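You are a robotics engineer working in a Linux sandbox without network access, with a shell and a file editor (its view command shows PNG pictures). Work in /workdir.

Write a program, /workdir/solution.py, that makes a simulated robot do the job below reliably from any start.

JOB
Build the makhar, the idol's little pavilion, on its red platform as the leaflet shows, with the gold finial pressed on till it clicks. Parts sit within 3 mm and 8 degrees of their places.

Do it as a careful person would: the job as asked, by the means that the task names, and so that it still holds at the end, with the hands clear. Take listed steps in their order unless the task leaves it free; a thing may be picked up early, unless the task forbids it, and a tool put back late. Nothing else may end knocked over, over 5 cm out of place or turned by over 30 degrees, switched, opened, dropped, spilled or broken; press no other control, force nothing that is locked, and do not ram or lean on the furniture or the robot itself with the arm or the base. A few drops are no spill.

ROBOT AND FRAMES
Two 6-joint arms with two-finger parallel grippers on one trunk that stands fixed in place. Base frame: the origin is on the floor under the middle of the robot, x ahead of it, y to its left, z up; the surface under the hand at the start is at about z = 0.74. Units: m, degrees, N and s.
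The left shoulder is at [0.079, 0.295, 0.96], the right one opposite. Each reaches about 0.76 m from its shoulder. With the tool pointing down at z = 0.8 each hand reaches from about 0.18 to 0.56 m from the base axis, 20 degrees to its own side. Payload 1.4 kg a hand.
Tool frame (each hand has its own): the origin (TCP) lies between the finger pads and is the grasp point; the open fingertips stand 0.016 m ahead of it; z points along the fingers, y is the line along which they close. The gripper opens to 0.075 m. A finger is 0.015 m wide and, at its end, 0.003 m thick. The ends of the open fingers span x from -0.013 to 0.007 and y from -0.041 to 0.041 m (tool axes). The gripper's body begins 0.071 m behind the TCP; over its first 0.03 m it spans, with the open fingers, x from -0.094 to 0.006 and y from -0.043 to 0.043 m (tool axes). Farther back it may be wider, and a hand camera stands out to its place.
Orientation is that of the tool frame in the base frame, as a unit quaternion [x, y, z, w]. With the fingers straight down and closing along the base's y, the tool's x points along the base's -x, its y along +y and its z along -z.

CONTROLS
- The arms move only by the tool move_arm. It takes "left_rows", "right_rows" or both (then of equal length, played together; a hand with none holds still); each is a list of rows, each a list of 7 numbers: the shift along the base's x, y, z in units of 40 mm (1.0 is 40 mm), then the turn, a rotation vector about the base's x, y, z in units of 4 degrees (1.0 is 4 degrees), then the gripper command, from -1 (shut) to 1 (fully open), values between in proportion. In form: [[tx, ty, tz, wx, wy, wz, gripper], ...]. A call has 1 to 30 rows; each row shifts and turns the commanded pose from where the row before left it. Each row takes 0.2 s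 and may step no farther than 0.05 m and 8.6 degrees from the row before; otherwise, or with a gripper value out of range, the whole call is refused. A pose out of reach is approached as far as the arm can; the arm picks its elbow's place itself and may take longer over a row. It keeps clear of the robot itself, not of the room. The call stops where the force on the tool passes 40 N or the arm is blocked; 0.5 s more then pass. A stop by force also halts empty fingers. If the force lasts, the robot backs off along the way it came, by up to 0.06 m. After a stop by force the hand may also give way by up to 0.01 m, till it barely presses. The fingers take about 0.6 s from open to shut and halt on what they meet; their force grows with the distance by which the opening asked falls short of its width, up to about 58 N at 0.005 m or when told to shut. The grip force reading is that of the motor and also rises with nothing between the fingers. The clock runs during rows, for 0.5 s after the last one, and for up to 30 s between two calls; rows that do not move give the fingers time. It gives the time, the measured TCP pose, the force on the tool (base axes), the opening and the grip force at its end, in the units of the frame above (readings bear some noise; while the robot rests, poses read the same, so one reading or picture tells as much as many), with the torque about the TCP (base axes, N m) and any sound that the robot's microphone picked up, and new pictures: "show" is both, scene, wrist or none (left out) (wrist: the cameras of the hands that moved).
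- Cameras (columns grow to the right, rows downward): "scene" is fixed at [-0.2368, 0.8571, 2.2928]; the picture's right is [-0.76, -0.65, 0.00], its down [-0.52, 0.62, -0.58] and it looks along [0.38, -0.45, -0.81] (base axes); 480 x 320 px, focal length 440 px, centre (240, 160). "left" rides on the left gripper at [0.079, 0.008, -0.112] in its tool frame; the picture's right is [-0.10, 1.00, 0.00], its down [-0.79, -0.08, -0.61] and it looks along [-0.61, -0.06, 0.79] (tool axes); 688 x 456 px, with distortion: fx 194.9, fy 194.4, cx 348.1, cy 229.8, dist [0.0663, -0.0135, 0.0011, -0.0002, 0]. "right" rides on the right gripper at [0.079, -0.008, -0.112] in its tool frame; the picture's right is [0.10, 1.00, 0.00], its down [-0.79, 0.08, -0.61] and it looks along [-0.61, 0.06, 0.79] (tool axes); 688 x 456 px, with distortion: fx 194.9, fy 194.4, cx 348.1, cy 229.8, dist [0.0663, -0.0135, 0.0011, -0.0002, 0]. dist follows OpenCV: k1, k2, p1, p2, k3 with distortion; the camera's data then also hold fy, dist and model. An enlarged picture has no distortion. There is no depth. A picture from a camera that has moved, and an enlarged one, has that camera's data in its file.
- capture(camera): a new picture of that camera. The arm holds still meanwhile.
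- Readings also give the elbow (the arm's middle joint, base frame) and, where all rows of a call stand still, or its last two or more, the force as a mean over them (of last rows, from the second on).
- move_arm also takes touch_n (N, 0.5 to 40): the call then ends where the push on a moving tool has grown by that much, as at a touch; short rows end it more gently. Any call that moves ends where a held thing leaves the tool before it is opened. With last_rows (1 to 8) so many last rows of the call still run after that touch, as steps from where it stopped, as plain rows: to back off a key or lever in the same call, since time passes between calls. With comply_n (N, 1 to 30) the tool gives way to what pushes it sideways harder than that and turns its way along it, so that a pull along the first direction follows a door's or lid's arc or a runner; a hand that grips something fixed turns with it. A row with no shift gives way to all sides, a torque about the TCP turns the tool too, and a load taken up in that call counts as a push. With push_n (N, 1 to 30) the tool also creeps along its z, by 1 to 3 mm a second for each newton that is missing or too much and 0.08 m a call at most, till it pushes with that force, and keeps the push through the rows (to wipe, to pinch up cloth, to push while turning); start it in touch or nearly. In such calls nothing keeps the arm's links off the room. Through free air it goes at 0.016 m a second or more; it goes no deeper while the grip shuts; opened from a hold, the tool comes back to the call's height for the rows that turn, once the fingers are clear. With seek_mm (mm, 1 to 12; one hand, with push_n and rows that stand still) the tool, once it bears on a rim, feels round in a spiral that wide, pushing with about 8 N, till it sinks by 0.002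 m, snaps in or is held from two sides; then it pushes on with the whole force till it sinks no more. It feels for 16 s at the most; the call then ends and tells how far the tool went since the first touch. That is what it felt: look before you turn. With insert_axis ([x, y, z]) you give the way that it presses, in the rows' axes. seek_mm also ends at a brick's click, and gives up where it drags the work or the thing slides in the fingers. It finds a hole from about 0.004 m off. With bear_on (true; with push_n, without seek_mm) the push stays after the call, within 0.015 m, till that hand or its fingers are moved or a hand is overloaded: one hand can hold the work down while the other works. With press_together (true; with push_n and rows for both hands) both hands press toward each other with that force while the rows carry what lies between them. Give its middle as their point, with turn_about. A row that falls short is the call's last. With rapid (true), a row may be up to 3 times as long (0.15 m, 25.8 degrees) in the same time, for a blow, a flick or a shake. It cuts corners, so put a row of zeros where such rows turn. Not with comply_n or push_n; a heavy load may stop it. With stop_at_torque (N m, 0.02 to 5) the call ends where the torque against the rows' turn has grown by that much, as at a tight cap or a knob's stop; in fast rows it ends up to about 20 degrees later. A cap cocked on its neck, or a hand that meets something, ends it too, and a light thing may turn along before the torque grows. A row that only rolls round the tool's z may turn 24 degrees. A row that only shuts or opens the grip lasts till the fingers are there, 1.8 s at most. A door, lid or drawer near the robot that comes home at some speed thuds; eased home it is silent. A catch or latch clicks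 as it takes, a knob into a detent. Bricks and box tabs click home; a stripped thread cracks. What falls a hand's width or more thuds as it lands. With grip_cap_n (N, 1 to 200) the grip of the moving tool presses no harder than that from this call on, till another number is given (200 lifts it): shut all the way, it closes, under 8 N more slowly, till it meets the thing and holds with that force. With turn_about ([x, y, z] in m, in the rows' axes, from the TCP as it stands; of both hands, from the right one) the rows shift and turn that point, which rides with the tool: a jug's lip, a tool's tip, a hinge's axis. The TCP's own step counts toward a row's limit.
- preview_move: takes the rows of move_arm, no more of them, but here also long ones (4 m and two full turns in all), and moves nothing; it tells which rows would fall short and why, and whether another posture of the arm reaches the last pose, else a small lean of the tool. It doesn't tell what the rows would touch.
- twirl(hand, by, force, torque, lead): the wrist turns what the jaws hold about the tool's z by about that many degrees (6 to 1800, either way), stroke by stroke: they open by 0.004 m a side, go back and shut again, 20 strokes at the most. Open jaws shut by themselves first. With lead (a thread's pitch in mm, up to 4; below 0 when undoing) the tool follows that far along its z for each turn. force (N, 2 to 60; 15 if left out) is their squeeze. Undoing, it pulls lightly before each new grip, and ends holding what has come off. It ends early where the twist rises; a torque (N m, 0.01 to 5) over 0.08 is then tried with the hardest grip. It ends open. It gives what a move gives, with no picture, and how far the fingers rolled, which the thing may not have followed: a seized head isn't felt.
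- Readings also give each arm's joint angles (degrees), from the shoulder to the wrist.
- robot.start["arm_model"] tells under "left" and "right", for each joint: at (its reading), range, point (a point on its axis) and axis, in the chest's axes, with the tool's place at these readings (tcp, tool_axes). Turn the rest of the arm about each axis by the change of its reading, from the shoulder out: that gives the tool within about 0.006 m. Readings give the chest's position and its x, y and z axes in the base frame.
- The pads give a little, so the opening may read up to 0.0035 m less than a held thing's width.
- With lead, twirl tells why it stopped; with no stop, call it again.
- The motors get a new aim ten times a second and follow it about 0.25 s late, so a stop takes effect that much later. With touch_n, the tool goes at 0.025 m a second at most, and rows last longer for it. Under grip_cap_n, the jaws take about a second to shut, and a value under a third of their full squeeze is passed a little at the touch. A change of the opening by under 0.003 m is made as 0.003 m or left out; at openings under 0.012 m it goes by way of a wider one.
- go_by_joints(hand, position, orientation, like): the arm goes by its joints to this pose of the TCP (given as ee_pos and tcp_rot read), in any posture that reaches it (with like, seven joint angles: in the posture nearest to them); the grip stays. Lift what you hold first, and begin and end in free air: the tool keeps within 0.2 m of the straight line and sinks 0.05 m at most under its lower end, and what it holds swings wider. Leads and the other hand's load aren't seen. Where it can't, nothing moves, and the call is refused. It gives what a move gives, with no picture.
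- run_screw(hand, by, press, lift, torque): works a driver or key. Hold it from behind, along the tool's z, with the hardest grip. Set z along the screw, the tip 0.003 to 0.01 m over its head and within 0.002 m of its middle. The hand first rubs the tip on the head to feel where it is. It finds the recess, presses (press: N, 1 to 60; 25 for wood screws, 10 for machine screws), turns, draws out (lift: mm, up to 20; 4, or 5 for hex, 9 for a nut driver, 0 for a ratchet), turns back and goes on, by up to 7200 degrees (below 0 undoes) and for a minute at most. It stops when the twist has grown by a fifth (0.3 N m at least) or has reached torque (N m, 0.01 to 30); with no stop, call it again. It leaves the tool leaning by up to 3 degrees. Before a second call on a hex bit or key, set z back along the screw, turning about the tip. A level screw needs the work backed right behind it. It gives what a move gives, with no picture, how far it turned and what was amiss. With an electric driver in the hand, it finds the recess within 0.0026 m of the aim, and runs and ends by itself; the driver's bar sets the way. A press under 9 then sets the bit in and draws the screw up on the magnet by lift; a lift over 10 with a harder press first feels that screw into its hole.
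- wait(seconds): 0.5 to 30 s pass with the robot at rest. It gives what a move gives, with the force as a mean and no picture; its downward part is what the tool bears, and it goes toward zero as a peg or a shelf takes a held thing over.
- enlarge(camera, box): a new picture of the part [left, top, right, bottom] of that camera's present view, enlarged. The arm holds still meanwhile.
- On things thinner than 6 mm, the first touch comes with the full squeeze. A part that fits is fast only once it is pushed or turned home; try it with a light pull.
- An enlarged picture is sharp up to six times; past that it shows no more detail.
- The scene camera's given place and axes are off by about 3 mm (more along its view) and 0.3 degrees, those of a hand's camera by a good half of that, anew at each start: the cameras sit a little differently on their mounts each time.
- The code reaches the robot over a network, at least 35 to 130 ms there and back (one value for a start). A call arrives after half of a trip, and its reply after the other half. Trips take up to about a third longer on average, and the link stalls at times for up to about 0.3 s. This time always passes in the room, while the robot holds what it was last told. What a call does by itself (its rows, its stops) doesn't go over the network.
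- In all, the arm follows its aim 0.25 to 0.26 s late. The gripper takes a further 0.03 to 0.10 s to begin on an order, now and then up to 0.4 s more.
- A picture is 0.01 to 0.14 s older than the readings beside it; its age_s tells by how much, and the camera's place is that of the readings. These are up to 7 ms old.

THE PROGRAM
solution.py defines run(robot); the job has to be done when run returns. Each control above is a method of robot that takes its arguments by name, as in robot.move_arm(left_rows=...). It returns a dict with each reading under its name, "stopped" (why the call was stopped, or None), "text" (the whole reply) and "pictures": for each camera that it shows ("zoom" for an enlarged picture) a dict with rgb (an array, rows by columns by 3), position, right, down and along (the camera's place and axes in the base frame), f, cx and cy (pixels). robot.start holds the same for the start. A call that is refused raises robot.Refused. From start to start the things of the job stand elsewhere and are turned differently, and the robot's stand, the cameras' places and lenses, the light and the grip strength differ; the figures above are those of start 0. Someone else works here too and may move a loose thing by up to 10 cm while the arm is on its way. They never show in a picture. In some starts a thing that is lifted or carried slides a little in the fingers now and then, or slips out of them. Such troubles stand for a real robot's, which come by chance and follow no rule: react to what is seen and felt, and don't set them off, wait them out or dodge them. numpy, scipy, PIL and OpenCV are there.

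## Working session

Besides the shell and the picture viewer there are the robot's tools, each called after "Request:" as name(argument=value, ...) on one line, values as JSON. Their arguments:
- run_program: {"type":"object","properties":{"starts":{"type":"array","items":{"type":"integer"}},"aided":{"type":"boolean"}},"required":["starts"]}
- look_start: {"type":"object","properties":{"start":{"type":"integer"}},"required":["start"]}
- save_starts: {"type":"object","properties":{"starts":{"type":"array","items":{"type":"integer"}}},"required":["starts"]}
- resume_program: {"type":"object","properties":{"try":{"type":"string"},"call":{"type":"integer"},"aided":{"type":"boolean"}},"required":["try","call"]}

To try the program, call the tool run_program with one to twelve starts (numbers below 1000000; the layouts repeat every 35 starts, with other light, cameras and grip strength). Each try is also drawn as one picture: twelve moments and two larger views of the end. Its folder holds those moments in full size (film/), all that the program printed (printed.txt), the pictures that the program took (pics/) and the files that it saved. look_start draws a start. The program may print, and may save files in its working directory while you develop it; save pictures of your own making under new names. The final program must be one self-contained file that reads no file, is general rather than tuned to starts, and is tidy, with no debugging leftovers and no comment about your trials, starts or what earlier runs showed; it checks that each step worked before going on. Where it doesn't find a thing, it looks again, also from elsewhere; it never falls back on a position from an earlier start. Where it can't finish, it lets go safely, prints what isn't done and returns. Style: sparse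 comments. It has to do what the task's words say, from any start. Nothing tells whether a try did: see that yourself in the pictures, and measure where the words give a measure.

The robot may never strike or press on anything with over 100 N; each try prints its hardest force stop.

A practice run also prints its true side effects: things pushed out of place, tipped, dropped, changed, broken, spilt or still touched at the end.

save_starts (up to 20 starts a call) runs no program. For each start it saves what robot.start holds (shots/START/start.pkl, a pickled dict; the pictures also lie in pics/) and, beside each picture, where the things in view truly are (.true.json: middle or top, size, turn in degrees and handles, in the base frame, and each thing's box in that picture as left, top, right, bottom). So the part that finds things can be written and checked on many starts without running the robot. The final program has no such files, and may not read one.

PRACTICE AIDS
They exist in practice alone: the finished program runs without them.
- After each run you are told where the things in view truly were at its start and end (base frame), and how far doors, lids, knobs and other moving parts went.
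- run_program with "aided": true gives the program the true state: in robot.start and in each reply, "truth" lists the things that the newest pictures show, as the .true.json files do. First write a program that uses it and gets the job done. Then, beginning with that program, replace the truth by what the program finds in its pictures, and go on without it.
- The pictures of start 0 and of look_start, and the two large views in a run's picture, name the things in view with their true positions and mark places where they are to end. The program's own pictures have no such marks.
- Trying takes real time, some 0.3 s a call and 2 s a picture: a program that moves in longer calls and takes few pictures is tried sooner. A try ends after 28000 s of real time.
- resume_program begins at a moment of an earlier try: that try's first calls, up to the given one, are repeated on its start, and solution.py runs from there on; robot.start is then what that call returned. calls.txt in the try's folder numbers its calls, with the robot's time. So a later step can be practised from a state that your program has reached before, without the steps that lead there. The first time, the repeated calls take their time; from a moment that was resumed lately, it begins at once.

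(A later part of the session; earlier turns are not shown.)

```bash
cd /workdir && cat exp/sol_peek.py; cat tools/mont.py; ls runs/039_start202/pics | awk -F_ '$1>=255 && $1<=300' | tr '\n' ' '; echo; ls runs/039_start208/pics | awk -F_ '$1>=940 && $1<=1000' | grep png | tr '\n' ' '; echo; for s in 192 205 245; do ls runs/039_start$s/pics | grep -v json | sort -n | tail -8 | tr '\n' ' '; echo; done
```

```text
def run(robot):
    open('peek.txt','w').write(robot.start['text'])
    for c in ('left','right'):
        robot.enlarge(camera=c,box=[170,100,520,330])
    robot.enlarge(camera='scene',box=[160,60,400,220])
import sys
from PIL import Image, ImageDraw
out, cols, scale = sys.argv[1], int(sys.argv[2]), float(sys.argv[3])
fs = sys.argv[4:]
ims = [Image.open(f).convert('RGB') for f in fs]
ims = [i.resize((int(i.width*scale), int(i.height*scale)), Image.LANCZOS) for i in ims]
w = max(i.width for i in ims); h = max(i.height for i in ims)
rows = (len(ims)+cols-1)//cols
W = Image.new('RGB', (w*cols, h*rows))
for k,i in enumerate(ims):
    ImageDraw.Draw(i).text((3,3), '/'.join(fs[k].split('/')[-3:]), fill=(0,255,255))
    W.paste(i, ((k%cols)*w, (k//cols)*h))
W.save(out)
255_zoom.json 255_zoom.png 256_zoom.json 256_zoom.png 273_zoom.json 273_zoom.png 274_zoom.json 274_zoom.png 275_zoom.json 275_zoom.png 278_zoom.json 278_zoom.png 281_zoom.json 281_zoom.png 288_zoom.json 288_zoom.png 291_zoom.json 291_zoom.png 
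941_zoom.png 946_zoom.png 947_zoom.png 948_zoom.png 951_zoom.png 952_zoom.png 953_zoom.png 964_zoom.png 965_zoom.png 966_zoom.png 971_zoom.png 973_zoom.png 979_zoom.png 982_zoom.png 985_zoom.png 986_zoom.png 987_zoom.png 991_zoom.png 992_zoom.png 993_zoom.png 
1165_zoom.png 1166_zoom.png 1167_zoom.png 1168_zoom.png 1169_zoom.png 1172_zoom.png 1175_zoom.png 1176_zoom.png 
1146_zoom.png 1147_zoom.png 1148_zoom.png 1151_zoom.png 1152_zoom.png 1153_zoom.png 1157_zoom.png 1158_zoom.png 
1130_zoom.png 1131_zoom.png 1132_zoom.png 1133_zoom.png 1136_zoom.png 1137_zoom.png 1138_zoom.png 1139_zoom.png 
```

```bash
cd /workdir && cat src/arms.py
```

```text
from reach import *
from contextlib import suppress


class Trouble(Exception):
    pass


def note(*words):  # dev
    print(note.calls + keep.shots, *words, file=note.file, flush=True)  # dev
note.file, note.calls = open("/dev/null", "w"), 0  # dev
def keep(picture, fit):  # dev
    if not keep.folder: return ""  # dev
    from draw import overlay  # dev
    keep.n += 1  # dev
    cv2.imwrite(f"{keep.folder}/{keep.n}.jpg", overlay(picture, [fit])[..., ::-1])  # dev
    keep.log.append((keep.n, picture.number, picture.T, picture.f, picture.c, fit.T, fit.quality, fit.shape.name))  # dev
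    return f"#{keep.n}"  # dev
keep.folder, keep.n, keep.log, keep.shots = None, 0, [], 0  # dev


class Arms:
    """Moves the arms. Joints stick, more so under weight, so each one's command has to lead it."""

    SLACK = rad([0, -0.18, -0.08, 0, 0, 0])
    STICK, STICK_BY_LOAD = rad([0.27, 0.15, 0.25, 0.55, 0.55, 0.39]), rad([0, 0.73, 0.35, 0.24, 0.2, 0])
    STIFFNESS = np.array([80, 80, 80, 10, 10, 10])

    def __init__(self, robot, world):
        self.robot, self.world = robot, world
        self.random = np.random.default_rng(0)
        self.reply, self.heard = robot.start, ""
        world.take(robot.start)
        for hand in world.hands.values():
            hand.aim, hand.astray, hand.drag, hand.steps = hand.read, False, np.zeros(6), 0
            hand.jaw = hand.last_jaw = OPEN

    def angles(self, hand):
        return joints(hand.base, hand.read, stretch=True)

    def lead(self, hand):
        return joints(hand.base, hand.aim, stretch=True) - self.angles(hand)

    def usual_lead(self, hand, q, way):
        return self.SLACK + (self.STICK + self.STICK_BY_LOAD * abs(hand.levers(q)[1])) * way / (abs(way) + rad(0.05))

    def call(self, control, **arguments):
        try:
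            note.calls += 1  # dev
            return getattr(self.robot, control)(**arguments)
        except self.robot.Refused as refusal:
            raise Trouble(f"a move was refused: {refusal}")

    def take(self, hand, reply, aim):
        self.reply, self.heard = reply, self.heard + str(reply.get("heard", ""))
        if "heard" in reply or "reach" in reply["text"] or reply["stopped"]: note("TEXT", reply["stopped"], [l for l in reply["text"].split("\n") if not l.startswith(("left_", "right_", "chest", "time", "left joints", "right joints", "stopped"))])  # dev
        self.world.take(reply)
        hand.aim = aim
        if reply["stopped"] or "out of reach" in reply["text"]:
            for each in self.world.hands.values() if reply["stopped"] else [hand]:
                each.aim, each.astray = each.read, True
            raise Trouble(reply["stopped"] or f"the {hand.name} arm fell short")
        for each in filter(self.slipped, self.world.hands.values()):
            raise Trouble(f"the {each.load.name} slipped")

    def slipped(self, hand):
        return hand.load is not None and hand.width < max(hand.held - 0.005, 0.003)

    def play(self, hand, aims):
        """Commands a list of tool poses, one row each. The fingers close once under way, and open only in the last rows."""
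        jaws = ([min(hand.jaw, hand.last_jaw)] * len(aims) + [hand.jaw] * 3)[-len(aims):]
        jaws[:len(aims) // 4] = [hand.last_jaw] * (len(aims) // 4)
        hand.last_jaw = hand.jaw
        for first in range(0, len(aims), 30):
            poses = [hand.aim] + aims[first:first + 30]
            steps = [difference(a, a[:3, 3], b) for a, b in zip(poses, poses[1:])]
            rows = {hand.name + "_rows": [np.r_[d[:3] / 0.04, deg(d[3:]) / 4, 2 * jaw / OPEN - 1].tolist() for d, jaw in zip(steps, jaws[first:])]}
            if len(aims) > 5 and "short" in self.call("preview_move", **rows)["text"]:
                note("PREVIEW", self.robot.preview_move(**rows)["text"][:200]); note.calls += 1  # dev
                raise Trouble(f"the {hand.name} arm would fall short")
            self.take(hand, self.call("move_arm", **rows), poses[-1])

    def regain(self, hand):
        """After a move that was cut short, makes the commanded pose known again."""
        T = hand.read
        self.take(hand, self.call("go_by_joints", hand=hand.name, position=T[:3, 3].tolist(), like=list(self.reply[hand.name + "_joint angles"]),
                                  orientation=Rotation.from_matrix(T[:3, :3]).as_quat().tolist()), T)
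        hand.astray, hand.drag = False, np.zeros(6)

    def rows(self, hand, corners, pace):
        """Poses along straight lines in joint space, at most `pace` metres apart."""
        poses = []
        for a, b in zip(corners, corners[1:]):
            fine = forward(hand.base, np.linspace(a, b, 9))
            shift = norm(np.diff(fine[:, :3, 3], axis=0), axis=1).max()
            angle = norm(rotvec(fine[1:, :3, :3] @ fine[:-1, :3, :3].transpose(0, 2, 1)), axis=1).max()
            n = 1 + int(8 * max(shift / pace, angle / rad(7.5)))
            poses += list(forward(hand.base, np.linspace(a, b, n + 1)[1:]))
        return poses

    def grip(self, hand, opening):
        hand.jaw = opening
        self.play(hand, [hand.aim] * 2)

    def step(self, hand, T, touching=False, pace=0.008):
        """One short move towards the true tool pose T. In free air, what it misses by is learnt as drag."""
        if self.miss(hand, T).max() > 0.06:
            raise Trouble(f"the {hand.name} hand is far off its way")
        q, lead = self.angles(hand), self.lead(hand)
        d = hand.joints_for(T) - q
        ahead = self.usual_lead(hand, q, d) + hand.drag
        self.play(hand, self.rows(hand, [q + lead, q + ahead + 0.15 * d], 0.03) + self.rows(hand, [q + ahead + 0.15 * d, q + ahead + d], pace))
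        if not touching:
            hand.steps += 1
            blur = np.linalg.pinv(hand.levers(q)[0])[:, :3] * MM / rad(1)
            surprise = np.linalg.solve(np.eye(6) + blur @ blur.T, self.lead(hand) - ahead)
            hand.drag = np.clip(hand.drag + max(0.25, 0.6 / hand.steps) * surprise, -rad(2.5), rad(2.5))
        note("STEP", hand.name, int(touching), *np.r_[deg(q), deg(lead), deg(ahead), deg(d), deg(self.angles(hand) - q)].round(3), "|", difference(T, T[:3, 3], hand.T) * np.repeat([1000, 57.3], 3))  # dev

    def miss(self, hand, T, points=((0, 0, 0),)):
        """How far points in the tool's frame are from where T puts them: across and up."""
        d = apply(hand.T, points) - apply(T, points)
        return np.array([norm(d[:, :2], axis=1).max(), abs(d[:, 2]).max()])

    def settle(self, hand, T, within, points=((0, 0, 0),), tries=5, touching=False):
        """Steps until the miss is within so many mm, asking a little less each time."""
        for attempt in range(tries):
            if (self.miss(hand, T, points) < np.array(within) * MM * (1 + 0.15 * attempt)).all():
                break
            self.step(hand, T, touching)

    def slide(self, hand, T, touching=False):
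        """Goes along a straight line to T, correcting after each stride."""
        start = hand.T
        d = difference(start, start[:3, 3], T)
        n = 1 + int(norm(d[:3]) / (0.017 if touching else 0.027))
        for k in range(1, n + 1):
            self.step(hand, moved(start, start[:3, 3], d * k / n), touching)

    def bear(self, hand, T, force, stir=0.0, way=-UP):
        """Aims so far beyond the tool pose T that the held part presses on with a force, stirring it sideways."""
        q, arm = hand.joints_for(T), T[:3, :3] @ hand.load.local[:3, 3]
        forces = stir * np.vstack([spokes(5), spokes(5)[::-1], 0 * UP])[0 if stir else -1:] + force * way
        give = np.hstack([forces, np.cross(arm, forces)]) @ hand.levers(q)[0] / self.STIFFNESS
        aims = np.clip(q + self.SLACK + hand.drag + give, LOW, HIGH)
        self.play(hand, self.rows(hand, [self.angles(hand) + self.lead(hand), *aims], 0.014))
        note("BEAR", hand.name, force, difference(T, T[:3, 3], hand.T) * np.repeat([1000, 57.3], 3), self.reply[hand.name + "_ft_force"], "w %.1f" % (hand.width / MM))  # dev

    def relax(self, hand):
        if hand.astray:
            with suppress(Trouble):
                self.regain(hand)
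        q = self.angles(hand)
        self.play(hand, self.rows(hand, [q + self.lead(hand), q + self.SLACK], 0.02))

    def on_tool(self, hand):
        balls = tool_balls(hand.width)
        return balls if hand.load is None else np.vstack([balls, carry(part_balls(hand.load.shape), hand.load.local)])

    def balls(self, hand, T=None):
        return arm_balls(hand.root, joints(hand.root, hand.T if T is None else T, stretch=True), self.on_tool(hand))

    def route(self, hand):
        return Route(hand.root, self.on_tool(hand), self.world.things(hand.load), self.balls(self.world.other(hand)))

    def stand_off(self, hand, T, part):
        """How far to keep back from the tool pose T: clear of the part that is held there, if there is room."""
        distances = np.arange(8) * 0.01
        tools = shifted(T, -distances[:, None] * T[:3, 2])
        q = joints(hand.root, tools, stretch=True)
        gap = self.route(hand).gaps(q)[0][:, 2 * len(FINGER):].min(1)
        near = gaps(carry(tool_balls(0.0), tools), [(part.shape, part.T)], floor=0).min(1) < 0.024
        farther = (distances <= FAR) | near & (gap > 0.008) & (strain(q) < np.inf)
        return distances[np.cumprod(farther & (gap >= min(gap[0], 0))).sum() - 1]

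    def roomy(self, hand, T, part, opening):
        """An opening of the fingers at T that is wider than the given one, as far as there is room."""
        openings = np.minimum(opening + np.array([0, 0.008, 0.016]), OPEN)
        tools = shifted(T, -np.linspace(0, FAR, 3)[:, None, None] * T[:3, 2])
        gap = gaps(carry(tool_balls(openings), tools), self.world.things(part), self.balls(self.world.other(hand))).min(0)
        return openings[np.cumprod((gap > np.minimum(gap[0] - 0.3 * MM, 0.008)).all(1)).sum() - 1]

    def travel(self, hand, T):
        """Goes to T by a way that keeps clear of everything known."""
        ends = joints(hand.root, np.array([hand.T, T]), stretch=True)
        route = self.route(hand)
        for route.care in (1, 0.7, 0.5, 0.35, 0.25):
            path = route.find(*ends, self.random, round(120 / route.care))
            if path:
                break
        else:
            raise Trouble(f"no free way for the {hand.name} arm")
        corners = [self.angles(hand) + self.lead(hand)]
        for a, b in zip(path, path[1:]):
            corners += [hand.joints_for(forward(hand.root, q)) for q in np.linspace(a, b, 2 + int(abs(b - a).max() / rad(30)))[1:]]
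        last = corners[-1] - corners[-2]
        corners[-1] = corners[-1] + self.usual_lead(hand, corners[-1], 0.1 * last) + hand.drag * (hand.load is not None)
        corners.insert(-1, corners[-1] - 0.2 * last)
        hand.drag, hand.steps = hand.drag * (0.3 if hand.load is None else 0.8), 0
        self.play(hand, self.rows(hand, corners[:-1], 0.03 * route.care) + self.rows(hand, corners[-2:], 0.012))
        note("TRAVEL", hand.name, len(path), T[:3, 3], difference(T, T[:3, 3], hand.T) * np.repeat([1000, 57.3], 3), "care", route.care)  # dev
        if hand.astray:
            self.regain(hand)

    def rest_pose(self, hand):
        side = np.sign(hand.base[1])
        return tool_pose([0.26, side * 0.44, 1.03], side * rad(20), rad(10))

    def park(self, hand):
        if norm(self.rest_pose(hand)[:3, 3] - hand.T[:3, 3]) > 0.03:
            self.travel(hand, self.rest_pose(hand))

    def go(self, hand, T, *later):
        """Travels to T, after moving the other arm away if it is in the way there or at later poses."""
        other = self.world.other(hand)
        if other.load is None:
            if gaps(self.balls(hand, np.array([T, *later])), [], self.balls(other), floor=0).min() < 0.035:
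                self.park(other)
            elif self.route(hand).find(*joints(hand.root, np.array([hand.T, T]), stretch=True), self.random, 16) is None:
                self.park(other)
        self.travel(hand, T)
```

```bash
cd /workdir && cp exp/sol_peek.py solution.py; python tools/mont.py /tmp/b.png 4 0.5 $(for s in 192 205 245; do ls runs/039_start$s/pics | grep -v json | sort -n | tail -8 | sed "s#^#runs/039_start$s/pics/#"; done); python tools/mont.py /tmp/c.png 3 0.6 runs/039_start202/pics/{255,256,273,274,275,278,281,288,291}_zoom.png
```

```text
(no output)
```

Request:
resume_program(try="039_start202", call=280)

```text
start 202: the program ran to its end; ended at 237 s after 3 calls; force stops 2, the hardest at 40 N; side effects: makhar panel is still touched; picture: runs/040_start202/film.png
truly, at the start (base frame, m): red platform middle [0.497, 0.108, 0.759], turned -86.0 degrees; yellow seat middle [0.353, 0.29, 0.761], turned -90.0 degrees; green back panel middle [0.483, -0.285, 0.812], turned 0.0 degrees; green railing middle [0.438, -0.075, 0.779], turned -90.0 degrees; green railing middle [0.438, -0.175, 0.779], turned -90.0 degrees; cream pillar middle [0.61, -0.295, 0.859], turned -90.0 degrees; cream pillar middle [0.61, -0.215, 0.859], turned -90.0 degrees; cream pillar middle [0.61, -0.135, 0.859], turned -90.0 degrees; cream pillar middle [0.61, -0.055, 0.859], turned -90.0 degrees; red beam middle [0.334, -0.125, 0.766], turned -90.0 degrees; orange arch middle [0.493, -0.13, 0.783], turned -90.0 degrees; red beam middle [0.388, -0.125, 0.766], turned -90.0 degrees; orange arch middle [0.549, -0.13, 0.783], turned -90.0 degrees; red roof middle [0.543, 0.365, 0.794], turned -90.0 degrees; yellow corner dome middle [0.511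, 0.608, 0.756], turned -179.0 degrees; yellow corner dome middle [0.418, 0.454, 0.768], turned 24.0 degrees
truly, at the end (base frame, m): red platform middle [0.497, 0.108, 0.759], turned -86.0 degrees; yellow seat middle [0.502, 0.109, 0.777], turned -176.0 degrees; green back panel middle [0.309, 0.004, 1.138], turned 100.0 degrees; green railing middle [0.492, 0.186, 0.783], turned 4.0 degrees; green railing middle [0.503, 0.03, 0.783], turned 4.0 degrees; cream pillar middle [0.61, -0.295, 0.859], turned -90.0 degrees; cream pillar middle [0.61, -0.215, 0.859], turned -90.0 degrees; cream pillar middle [0.61, -0.135, 0.859], turned -90.0 degrees; cream pillar middle [0.61, -0.055, 0.859], turned -90.0 degrees; red beam middle [0.334, -0.125, 0.766], turned -90.0 degrees; orange arch middle [0.493, -0.13, 0.783], turned -90.0 degrees; red beam middle [0.388, -0.125, 0.766], turned -90.0 degrees; orange arch middle [0.549, -0.13, 0.783], turned -90.0 degrees; red roof middle [0.543, 0.365, 0.794], turned -90.0 degrees; yellow corner dome middle [0.511, 0.608, 0.756], turned -179.0 degrees; yellow corner dome middle [0.418, 0.454, 0.768], turned 24.0 degrees
```

View /tmp/b.png

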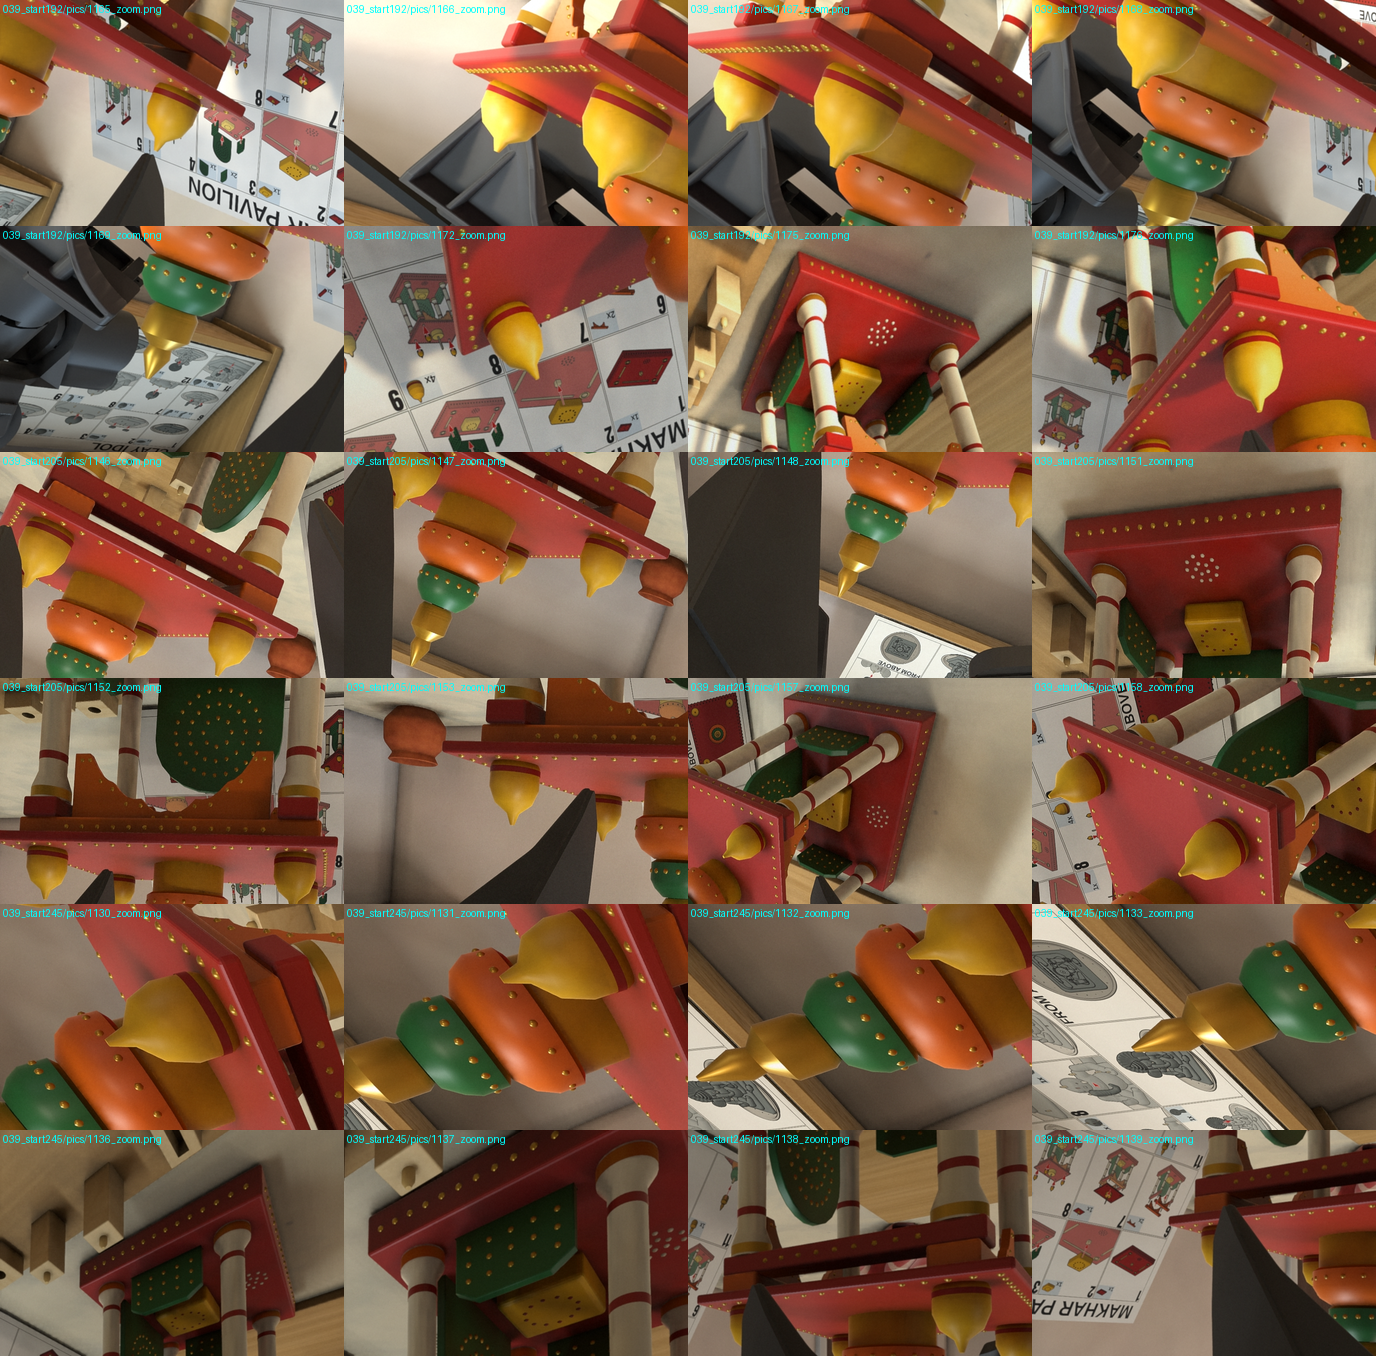

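View /tmp/c.png

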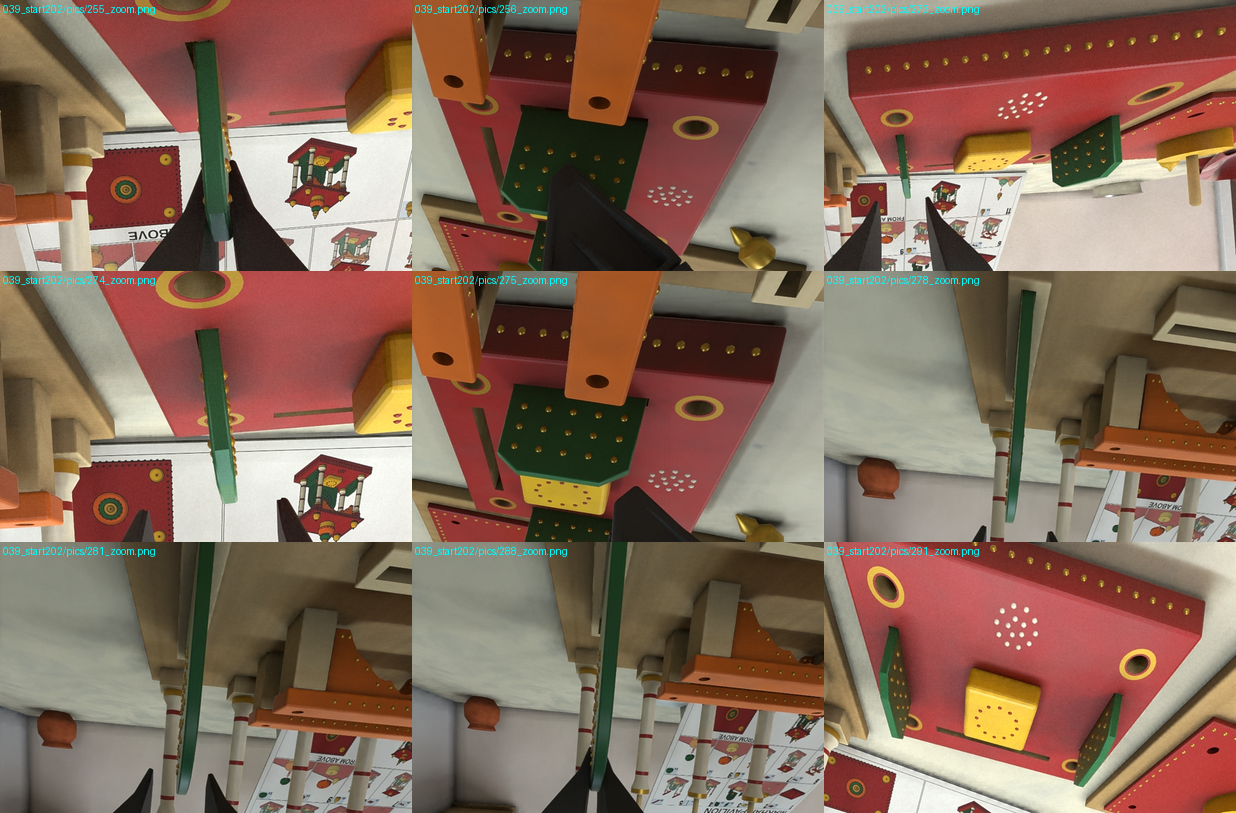

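```bash
cd /workdir && cat runs/040_start202/peek.txt; ls runs/040_start202/pics runs/040_start202/film; sed -n 262,300p runs/039_start202/calls.txt
```

```text
time_s: 236.5
left_ee_pos: [0.393, 0.2041, 0.9216]
left_tcp_rot: [-0.309, 0.889, -0.296, 0.163]
left_ft_force: [-1.2, 0.0, 0.2]
left_torque: [0.02, 0.0, -0.01]
left_width: 0.075
left_finger_force: 0.0
left_joint angles: [-0.7, 0.1, 0.0, 128.5, 20.2, 64.5, 44.9]
left_elbow: [0.0802, 0.3, 1.224]
right_ee_pos: [0.2805, 0.0123, 1.184]
right_tcp_rot: [0.782, -0.427, -0.135, -0.434]
right_ft_force: [5.9, 2.5, 5.8]
right_torque: [0.02, 0.06, 0.07]
right_width: 0.0052
right_finger_force: 56.1
right_joint angles: [50.6, -6.1, 0.0, 78.4, 57.1, 67.6, -61.4]
right_elbow: [0.055, -0.3061, 1.2231]
right joints allow a turn about the tool's z of: [190.0, -50.0]
chest position: [0.0001, -0.0, 0.96]
chest axes: [[1.0, 0.0, 0.0], [0.0, 1.0, 0.0], [0.0, 0.0, 1.0]]
stops so far: 2, the hardest at 40 Nruns/040_start202/film:
00_0s.png
01_15s.png
02_36s.png
03_49s.png
04_68s.png
05_84s.png
06_108s.png
07_130s.png
08_153s.png
09_172s.png
10_203s.png
11_237s.png

runs/040_start202/pics:
312_zoom.json
312_zoom.png
313_zoom.json
313_zoom.png
314_zoom.json
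314_zoom.png
262 209.3 s move_arm
263 209.4 s enlarge
264 209.7 s preview_move
265 213.4 s move_arm
266 214.2 s preview_move
267 220.8 s move_arm
268 220.8 s preview_move
269 223.8 s move_arm
270 224.0 s preview_move
271 227.3 s move_arm
272 227.4 s enlarge
273 227.5 s enlarge
274 227.6 s enlarge
275 227.7 s enlarge
276 228.9 s move_arm
277 230.2 s move_arm
278 231.7 s move_arm
279 232.3 s preview_move
280 236.5 s move_arm
281 237.2 s go_by_joints
282 237.3 s preview_move
283 242.7 s move_arm
284 243.5 s go_by_joints
285 243.6 s enlarge
286 243.7 s preview_move
287 245.4 s move_arm
288 245.5 s enlarge
289 246.9 s move_arm
290 247.8 s move_arm
291 249.0 s move_arm
292 250.2 s move_arm
293 251.6 s move_arm
294 252.9 s move_arm
295 254.3 s move_arm
296 254.4 s enlarge
297 254.6 s preview_move
298 259.8 s move_arm
299 259.8 s enlarge
300 260.1 s preview_move
```

View /workdir/runs/040_start202/film.png

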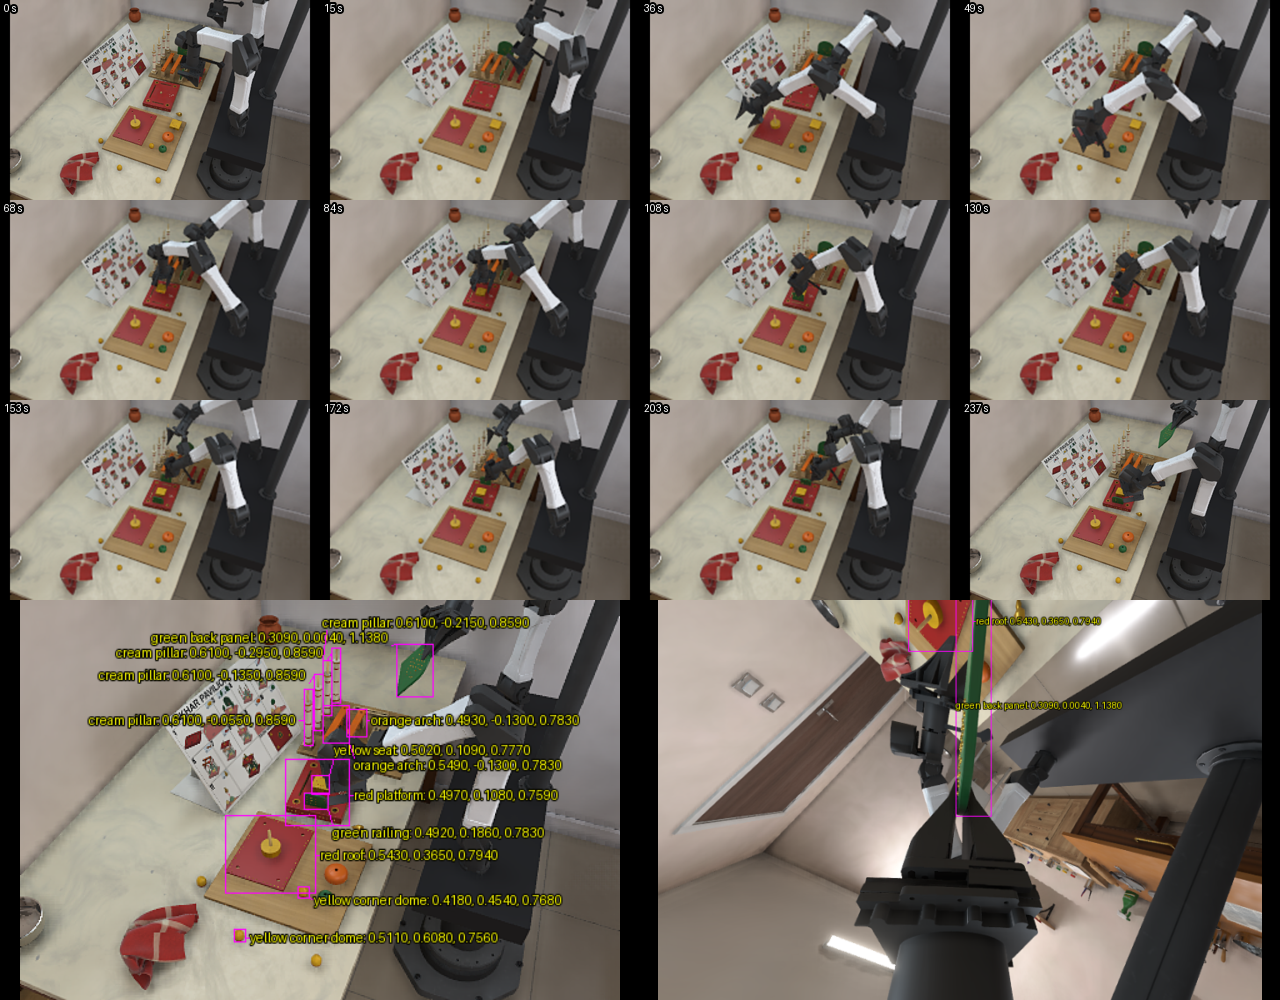

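```bash
cd /workdir && cat src/reach.py; cat src/kin.py
```

```text
from world import *
from scipy.spatial import cKDTree

TIP, OPEN, FAR = 0.016, 0.075, 0.04


def finger_balls():
    z, back, front, thick = np.array([(-64, -92, 7, 22.5), (-52, -92, 7, 22.5), (-38, -58, 7, 17), (-11, -29, 6, 7.3), (16, -6.3, 6, 2.7)]).T
    balls = []
    for at in (14.3, 10.5, 6, 1, -5, -12, -20, -30, -42, -55):
        r = max(np.interp(at, z, thick) / 2, 1.7)
        a, b = np.interp(at, z, back) + r, np.interp(at, z, front) - r
        balls += [(x, r, at, r) for x in np.linspace(a, b, 2 + int((b - a) / max(5.5, 1.5 * r)))]
    return np.array(balls)


FINGER = finger_balls()
HOUSING = ([(x, y, -84, 25) for x in (-78, -55, -33, -10) for y in (-28, 0, 28)] + [(-44, 0, z, 36) for z in (-122, -147, -172)]
           + [(x, 0, -122, 13) for x in (5, 25, 45, 62)]
           + [(x, y, z, 11) for x, z in ((88, -112), (77, -121), (97, -123), (86, -132)) for y in (-15, 0, 15)])
TOOL = np.vstack([FINGER, FINGER * [1, -1, 1, 1], HOUSING]) * MM
JAW = np.r_[np.ones(len(FINGER)), -np.ones(len(FINGER)), np.zeros(len(HOUSING))]
TIPS = np.flatnonzero(TOOL[:, 2] > -0.015)
RIM = ConvexHull(TOOL[:, :3]).vertices


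def tool_balls(width):
    balls = np.broadcast_to(TOOL, np.shape(width) + TOOL.shape).copy()
    balls[..., 1] += np.multiply.outer(width, JAW) / 2
    return balls


def carry(balls, T):
    centres = balls[..., :3] @ np.swapaxes(T[..., :3, :3], -1, -2) + T[..., None, :3, 3]
    return np.concatenate([centres, np.broadcast_to(balls[..., 3:], centres.shape[:-1] + (1,))], -1)


def arm_balls(base, q, on_tool):
    """Balls (centre, radius) that cover an arm and what its tool carries, for rows of joint angles."""
    elbow, wrist, hub, p, R = frames(base, q)
    motor = unit(np.cross(hub - wrist, np.stack([-np.sin(q[..., 0]), np.cos(q[..., 0]), 0 * q[..., 0]], -1)))
    links = [(hub + 0.035 * motor, 0.038), (hub + 0.072 * motor, 0.042), ((hub + wrist) / 2 + 0.05 * motor, 0.04), (wrist, 0.048)]
    links += [(wrist + t * (elbow - wrist), 0.045) for t in (0.2, 0.4, 0.6, 0.8, 1)] + [(0.75 * elbow + 0.25 * base, 0.05)]
    links = np.stack([np.concatenate([c, np.full_like(c[..., :1], r)], -1) for c, r in links], -2)
    return np.concatenate([carry(on_tool, pose(p, R)), links], -2)


@lru_cache(None)
def part_balls(shape):
    points = np.vstack([shape.ridges[:, :3]] + [r * spokes(8) + z * UP for r, z in shape.flanks[:, :2]])
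    if shape.name in ("roof", "platform", "back panel"):
        inner = np.stack(grid(*[np.linspace(a + MM, b - MM, 2 + int((b - a) / 0.012)) for a, b in zip(shape.solids[0].lo, shape.solids[0].hi)]), 1)
        points = np.vstack([points, inner[gaps(np.pad(inner, ((0, 0), (0, 1))), [(shape, np.eye(4))], floor=-1) < 0]])
    keep = np.unique(points // max(0.005, shape.radius / 10), axis=0, return_index=True)[1]
    return np.pad(points[keep], ((0, 0), (0, 1)))


def gaps(balls, things, others=None, floor=TABLE):
    """How far each ball is from the table, from things (shape, pose) and from other balls, up to FAR."""
    centres, radii = balls[..., :3].reshape(-1, 3), balls[..., 3].ravel()
    gap = np.minimum(centres[:, 2] - floor - radii, FAR)
    lo, hi = centres.min(0) - 2.3 * FAR, centres.max(0) + 2.3 * FAR

    def outside(points, bounds):
        d = np.maximum(np.maximum(bounds.lo - points, points - bounds.hi), 0)
        return np.sqrt(np.einsum("ij,ij->i", d, d))

    for shape, T in things:
        middle = apply(T, shape.centre)
        if (middle + shape.radius < lo).any() or (middle - shape.radius > hi).any():
            continue
        local = (centres - T[:3, 3]) @ T[:3, :3]
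        near = np.flatnonzero(outside(local, shape) - radii < gap)
        for solid in shape.solids if len(near) else ():
            bound = outside(local[near], solid)
            close = bound - radii[near] < gap[near]
            k = near[close]
            depth = (local[k] @ solid.planes[:, :3].T + solid.planes[:, 3]).max(1)
            gap[k] = np.minimum(gap[k], np.where(bound[close] > 0, np.maximum(depth, bound[close]), depth) - radii[k])
    if others is not None:
        others = others[((others[:, :3] > lo - 0.05) & (others[:, :3] < hi + 0.05)).all(1)]
        sizes = np.digitize(others[:, 3], [0.005, 0.015, 0.03])
        for alike in (others[sizes == size] for size in set(sizes)):
            distance, k = cKDTree(alike[:, :3]).query(centres)
            gap = np.minimum(gap, distance - alike[k, 3] - radii)
    return gap.reshape(balls.shape[:-1])


def strain(q):
    """A cost that grows towards the joints' ends and the stretched elbow."""
    room = np.nan_to_num(deg(np.minimum(q - LOW, HIGH - q)), nan=-9) - [0, 0, 9, 0, 6, 0]
    cost = (ramp(room, np.array([20, 20, 40, 15, 30, 15]), 2) ** 2 * [1, 1, 2.5, 1, 1.5, 1]).sum(-1) + 3 * ramp(room[..., 2], 16, 2) ** 2
    return np.where(room.min(-1) > 2, cost + 0.1 * np.nan_to_num(q[..., 4] ** 2 + 0.3 * q[..., 5] ** 2), np.inf)


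def line(axis, values, z=0):
    return [v * axis + z * UP for v in values]


# closing line, width, contact points, how far the tips reach past them, extra cost
GRIPS = {
    "platform": [(axis, 10, [(*PEG_AT, DECK + 6.5)], [3, 4.5], 0) for axis in (X, Y, -X, -Y)],
    "seat": [(Y, 52, line(UP, (9, 12)), [6, 9], 0)] + [(axis, 18, [(17, 0, 9)], [6], 1) for axis in (UP, -UP)],
    "railing": [(Y, 6, [(0, 0, 42), (-18, 0, 36), (18, 0, 36)], [9], 0), (X, 64, [(0, y, 34) for y in (-1, 1)], [2.5, 6], 0)],
    "back panel": [(Y, 6, [(0, 0, 104), (0, 0, 88), (-30, 0, 92), (30, 0, 92), (-38, 0, 62), (38, 0, 62)], [10], 0),
                   (Y, 6, line(X, (-45, -15, 15, 45), 9) + line(X, (-45, 45), 35) + line(X, (-45, 45), 75) + line(X, (-20, 20), 108), [7], 3)],
    "pillar": [(Y, 17, line(UP, (45, 63, 80, 96, 112)), [7, 12], 0), (Y, 17, line(UP, [26]), [7], 2), (Y, 7, line(UP, [178]), [10], 1)],
    "beam": [(Y, 22, line(X, (-36, -18, 0, 18, 36), 6), [4, 9], 0)] + [(axis, 12, line(X, (-25, 0, 25), 6), [8], 1) for axis in (UP, -UP)],
    "arch": [(Y, 22, line(X, (-50, -25, 0, 25, 50), 6), [4, 9], 0)]
    + [(axis, 12, [(x, y, 6) for x, y in ((-35, 9.5), (0, 9.5), (35, 9.5), (-82, 5), (82, 5))], [5.5], 1) for axis in (UP, -UP)],
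    "roof": [(axis, width, line(UP, z), [depth], cost)
             for axis in spokes(24)[:12] for width, z, depth, cost in ((50, [18], 7, 0), (8, [48, 66], 10, 1))],
    "corner dome": [(Y, 24, line(UP, (8, 10.5, 13)), [5.5, 9], 0), (Y, 23, line(UP, [20]), [5.5], 2.5), (Y, 21, line(UP, [25]), [5], 4.5)],
    "orange dome": [(Y, 58, line(UP, (7, 10)), [5, 8], 0)],
    "green dome": [(Y, 38, line(UP, (6.5, 9)), [4.5, 7.5], 0)],
    "finial": [(Y, 22, line(UP, (9, 11.5, 14)), [5.5, 9], 0)],
}


def symmetries(shape):
    n = 24 if shape.round else {"seat": 4, "platform": 1}.get(shape.name, 2)
    return turn(UP, np.arange(n) * 360 / n)


class Grasps:
    """Tool poses in a part's frame, with the spot and the width held and a cost."""

    def __init__(self, tools, contacts, widths, costs):
        self.tools, self.contacts, self.widths, self.costs = map(np.array, (tools, contacts, widths, costs))


@lru_cache(None)
def grasps_of(shape):
    found = []
    for axis, width, contacts, depths, extra in GRIPS[shape.name]:
        first = X if axis[2] else UP
        around = turn(axis, np.arange(0, 360, 7.5 if extra < 4 else 5)) @ pose(R=np.stack([np.cross(axis, first), axis, first], 1))
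        for contact, depth in [(np.array(c) * MM, d * MM) for c in contacts for d in depths]:
            tools = pose(contact) @ around @ pose([0.003 * ramp(depth, 0.004, 0.009), 0, depth - TIP])
            clear = gaps(carry(tool_balls(width * MM + 0.002), tools), [(shape, np.eye(4))], floor=-1)
            cost = 12 * norm(contact - shape.centre) + 0.6 * ramp(depth, 0.009, 0.003) + ramp(clear[:, JAW == 0].min(1), 0.012, 0) ** 2
            found += [(T, contact, width * MM, c + extra) for T, c, d in zip(tools, cost, clear.min(1)) if d > 0]
    return Grasps(*zip(*found))


@lru_cache(None)
def touches_of(shape):
    """Poses in which the shut fingertips just touch the top of a panel's +y face. A slanting touch costs more."""
    def gap(tools):
        return gaps(carry(tool_balls(0.0), tools), [(shape, np.eye(4))], floor=-1)

    x, yaw, lean, roll = grid((-0.016, 0, 0.016), range(0, 360, 20), range(0, 61, 12), range(-90, 91, 45))
    tips = np.stack([x, 0 * x + 0.05, shape.hi[2] - 0.011 - 8 * x ** 2], 1)
    tools = tool_pose(tips, rad(yaw), rad(lean)) @ turn(UP, roll) @ pose(-TIP * UP)
    for _ in range(7):
        tools = shifted(tools, -gap(tools).min(1)[:, None] * Y)
    tools = tools[(abs(gap(tools).min(1)) < MM / 2) & np.isin(gap(tools).argmin(1), TIPS)]
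    costs = abs(gap(shifted(tools, 0.005 * UP)).min(1)) / 0.002 + 20 * abs(tools[:, 0, 3])
    return Grasps(tools, tools[:, :3, 3], 0 * costs, costs)


class Site:
    """A pose at which a part is taken or left, and what that costs with each hand, grasp and symmetry."""

    def __init__(self, kind, T, rise, cost=0.0, skew=0.0, gape=0.013):
        self.kind, self.T, self.rise, self.extra, self.skew, self.gape = kind, T, rise, cost, skew, gape
        self.hands, self.others, self.giver = HANDS, None, None

    def for_hand(self, name):
        site = Site(self.kind, self.T, self.rise)
        site.hands = [name]
        return site

    def tools(self, g, s):
        lean = pose([0, 0, 0.008]) @ turn(X, self.skew) @ pose([0, 0, -0.008])
        return self.turned[s] @ (self.grasps.tools @ lean)[g]

    def opening(self, g):
        return np.minimum(self.grasps.widths[g] + self.gape, OPEN)

    def stages(self, tools):
        """The tool at the part, lifted with it, and drawn back from it."""
        return tools, shifted(tools, self.rise * UP), shifted(tools, -FAR * tools[..., :3, 2])

    def rate(self, shape, grasps, hands, ease):
        """Costs by reach and by earlier failures. They can only grow in `check`, whose margins shrink by `ease`."""
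        self.grasps, self.roots, self.ease = grasps, [hand.root for hand in hands], ease
        self.turned = self.T @ symmetries(shape)
        g, s = grid(np.arange(len(grasps.costs)), np.arange(len(self.turned)))
        tools = self.tools(g, s)
        keep = (tools[:, 2, :3] @ TOOL[RIM, :3].T + tools[:, 2, 3:] - TOOL[RIM, 3]).min(1) > TABLE
        self.cost = np.full((2, len(grasps.costs), len(self.turned)), np.inf, np.float32)
        self.checked = np.zeros(self.cost.shape, bool)
        for h in map(HANDS.index, self.hands):
            k, cost = np.flatnonzero(keep), np.zeros(len(g))
            for stage, weight in zip(self.stages(tools), (0.6, 0.25, 0.15)):
                cost[k] += weight * strain(joints(self.roots[h], stage[k]))
                k = k[cost[k] < np.inf]
            for T in hands[h].shunned:
                cost[k] += 2 * ramp(norm((tools[k] - T) * [1, 1, 1, 12], axis=(1, 2)), 0.9, 0.2)
            self.cost[h, g[k], s[k]] = cost[k]
        return self

    def check(self, h, g, s, things):
        at, lifted, back = self.stages(self.tools(g, s))
        q = joints(self.roots[h], np.stack([at, (at + back) / 2, back, at, (at + lifted) / 2, lifted]))
        widths = np.repeat([self.opening(g), self.grasps.widths[g] - MM], 3, 0)
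        gap = gaps(arm_balls(self.roots[h], np.nan_to_num(q), tool_balls(widths)), things, self.others).min(0)
        tips, rest = gap[:, TIPS].min(1), np.delete(gap, TIPS, 1).min(1)
        cost = 2.2 * ramp(tips, 0.0035, -0.002) + 1.5 * ramp(rest, 0.012, 0.001) ** 2 + 3 * ramp(rest, 0.001, -0.001)
        self.cost[h, g, s] += np.where((tips > 0.0004 - self.ease) & (rest > 0.001 - self.ease), cost, np.inf)
        self.checked[h, g, s] = True

    def settle(self, h, g, value, things):
        """True once the best option for this hand and grasp is checked; else checks the most promising ones."""
        if self.checked[h, g, self.cost[h, g].argmin()]:
            return True
        total = np.where(self.checked[h], np.inf, self.cost[h] + value[:, None])
        total[g, self.cost[h, g].argmin()] = -1
        k = np.argsort(total, None)[:24]
        self.check(h, *np.unravel_index(k[total.ravel()[k] < np.inf], total.shape), things)
        return False


class Move:
    def __init__(self, site, h, g):
        s = site.cost[h, g].argmin()
        self.site, self.hand, self.tool, self.T = site, HANDS[h], site.tools(g, s), site.turned[s]
        self.width, self.opening = site.grasps.widths[g], site.opening(g)
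        self.contact, self.axis = site.grasps.contacts[g], site.grasps.tools[g, :3, 1]


def cheapest_chain(layers, things, limit=np.inf):
    """The cheapest way through one site of each layer: its cost and a (take, leave) pair of moves per leg."""
    costs = layers[0][0].grasps.costs if all(layers) else None
    best = [np.array([site.cost.min(2) for site in layer]) for layer in layers]
    for _ in range(400 * all(layers)):
        reached, held = np.array([site.extra for site in layers[0]]), []
        for k in range(1, len(layers)):
            taken = reached[:, None, None] + best[k - 1] + costs
            left = taken.min(0) + best[k]
            held.append((taken, left))
            reached = left.min((1, 2)) + [site.extra for site in layers[k]]
        if not reached.min() < limit:
            break
        j, legs, sure = reached.argmin(), [], True
        for k in range(len(layers) - 1, 0, -1):
            taken, left = held[k - 1]
            h, g = np.unravel_index(left[j].argmin(), left[j].shape)
            i = taken[:, h, g].argmin()
            for level, index, value in ((k, j, taken[:, h].min(0)), (k - 1, i, best[k][:, h].min(0) + costs)):
                site = layers[level][index]
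                sure &= site.settle(h, g, value, things)
                stale, best[level][index] = best[level][index, h, g], site.cost.min(2)
                sure &= stale == best[level][index, h, g]
            legs.insert(0, (Move(layers[k - 1][i], h, g), Move(layers[k][j], h, g)))
            j = i
        if sure:
            return reached.min(), legs
    return np.inf, []


class Route:
    """Finds a way in joint space for one arm with what it carries."""

    LEVERS = np.array([0.5, 0.5, 0.4, 0.28, 0.24, 0.14])

    def __init__(self, base, on_tool, things, others):
        self.base, self.on_tool, self.things, self.others, self.care = base, on_tool, things, others, 1.0

    def gaps(self, q):
        balls = arm_balls(self.base, q, self.on_tool)
        return gaps(balls, self.things, self.others), balls[..., :3]

    def length(self, a, b):
        return norm((a - b) * self.LEVERS, axis=-1)

    def free(self, q):
        gap, centres = self.gaps(q)
        need = 0.022
        for end_gap, end in zip(*self.ends):
            need = np.minimum(need, np.minimum(0.8 * end_gap, end_gap - MM) + 0.12 * np.maximum(norm(centres - end, axis=-1) - 0.01, 0))
        return (gap >= np.minimum(need, np.maximum(self.care * need, 0.004))).all(-1)

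    def joined(self, a, b):
        q = np.linspace(a, b, 3 + int(self.length(a, b) / 0.014))[1:]
        return self.free(q[::5]).all() and self.free(q).all()

    def find(self, start, goal, random, rounds=120):
        self.ends = self.gaps(np.array([start, goal]))
        if self.joined(start, goal):
            return [start, goal]
        trees = [[[start]], [[goal]]]
        for attempt in range(rounds):
            mine, other = trees[attempt % 2], trees[1 - attempt % 2]
            path = mine[random.integers(len(mine))]
            T = forward(self.base, path[-1])
            inward = unit((self.base - T[:3, 3]) * [1, 1, 0])
            q = joints(self.base, shifted(T, random.uniform(0, 0.12) * UP + random.uniform(0, 0.1) * inward - random.uniform(0, 0.05) * T[:3, 2]))
            if attempt > 5 and random.random() < 0.6 or strain(q) == np.inf:
                q = path[-1] + random.random(6) * (other[0][0] - path[-1]) * random.random() + random.normal(0, 0.05, 6) / self.LEVERS
            if strain(q) == np.inf or not self.free(q[None]).all() or not self.joined(path[-1], q):
                continue
            mine.append(path + [q])
            for rest in sorted(other, key=lambda p: self.length(p[-1], q))[:3]:
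                if self.joined(q, rest[-1]):
                    return self.shorten((mine[-1] + rest[::-1])[::-1 if attempt % 2 else 1])
        return None

    def shorten(self, path):
        k = 1
        while k < len(path) - 1:
            if self.joined(path[k - 1], path[k + 1]):
                del path[k]
            else:
                k += 1
        return path
import numpy as np
from scipy.spatial.transform import Rotation

rad, deg = np.radians, np.degrees
X, Y, UP = np.eye(3)
norm = np.linalg.norm
HANDS = ("left", "right")


def unit(v):
    v = np.asarray(v, float)
    return v / np.maximum(np.linalg.norm(v, axis=-1, keepdims=True), 1e-12)


def rotation(w):
    return Rotation.from_rotvec(w).as_matrix()


def rotvec(R):
    return Rotation.from_matrix(R).as_rotvec()


def pose(p=(0, 0, 0), R=None, yaw=0.0):
    R = rotation(np.multiply.outer(yaw, UP)) if R is None else R
    T = np.zeros(np.broadcast_shapes(np.shape(p)[:-1], R.shape[:-2]) + (4, 4))
    T[..., :3, :3], T[..., :3, 3], T[..., 3, 3] = R, p, 1
    return T


def turn(axis, degrees):
    return pose(R=rotation(np.multiply.outer(rad(degrees), axis)))


def inv(T):
    return pose(-T[:3, :3].T @ T[:3, 3], T[:3, :3].T)


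def apply(T, points):
    return np.asarray(points, float) @ T[:3, :3].T + T[:3, 3]


def shifted(T, d):
    return pose(T[..., :3, 3] + d, T[..., :3, :3])


def tool_pose(p, yaw, lean):
    """Fingers down, heading `yaw`, tips swung forward by `lean` about the closing line."""
    return pose(p, yaw=yaw) @ turn(Y, 180 - deg(lean))


def ramp(v, a, b):
    return np.clip((v - a) / (b - a), 0, 1)


def grid(*axes):
    return [a.ravel() for a in np.meshgrid(*axes, indexing="ij")]


SHOULDER, UPPER, FORE, FORE_BEND, WRIST, HAND, CRANK = 0.02, 0.264, 0.2523, rad(13.76), 0.0739, 0.1667, 0.044
LOW = rad([-120, -88, 14, -88, -88, -118])
HIGH = rad([120, 118, 175, 88, 88, 118])
BASE = {"left": np.array([0.0598, 0.3001, 0.96]), "right": np.array([0.0598, -0.2999, 0.96])}


def frames(base, q):
    """Elbow, wrist centres, tool position and tool axes for rows of joint angles."""
    q = np.asarray(q, float)
    out = np.stack([np.cos(q[..., 0]), np.sin(q[..., 0]), 0 * q[..., 0]], -1)
    side = np.cross(UP, out)

    def ray(a):
        return np.sin(a)[..., None] * out + np.cos(a)[..., None] * UP

    pitch = q[..., 1] + q[..., 2] + q[..., 3]
    elbow = base + SHOULDER * out + UPPER * ray(q[..., 1])
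    wrist = elbow + FORE * ray(q[..., 1] + q[..., 2] - FORE_BEND)
    hub = wrist + WRIST * ray(pitch)
    z = np.cos(q[..., 4:5]) * ray(pitch) + np.sin(q[..., 4:5]) * side
    x0 = ray(pitch + np.pi / 2)
    x = np.cos(q[..., 5:6]) * x0 + np.sin(q[..., 5:6]) * np.cross(z, x0)
    return elbow, wrist, hub, hub + HAND * z + CRANK * x, np.stack([x, np.cross(z, x), z], -1)


def forward(base, q):
    p, R = frames(base, q)[3:]
    return pose(p, R)


def joints(base, T, stretch=False, least=2.5):
    """Joint angles for tool poses. Where the arm is too short they are NaN, or those of the nearly stretched arm."""
    x, z = T[..., :3, 0], T[..., :3, 2]
    hub = T[..., :3, 3] - HAND * z - CRANK * x - base
    turn = np.arctan2(hub[..., 1], hub[..., 0])
    out = np.stack([np.cos(turn), np.sin(turn), 0 * turn], -1)
    pitch = np.arctan2((z * out).sum(-1), z[..., 2]) % (2 * np.pi)
    swing = np.arcsin(np.clip((z * np.cross(UP, out)).sum(-1), -1, 1))
    r = np.hypot(hub[..., 0], hub[..., 1]) - WRIST * np.sin(pitch) - SHOULDER
    h = hub[..., 2] - WRIST * np.cos(pitch)
    c = (r * r + h * h - UPPER ** 2 - FORE ** 2) / (2 * UPPER * FORE)
    bend = np.where((abs(c) < 1) | stretch, np.arccos(np.clip(c, -1, np.cos(rad(least)))), np.nan)
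    lift = np.arctan2(r, h) - np.arctan2(FORE * np.sin(bend), UPPER + FORE * np.cos(bend))
    x0 = np.cos(pitch)[..., None] * out - np.sin(pitch)[..., None] * UP
    roll = np.arctan2((x * np.cross(z, x0)).sum(-1), (x * x0).sum(-1))
    return np.stack([turn, lift, bend + FORE_BEND, pitch - lift - bend - FORE_BEND, swing, roll], -1)
```

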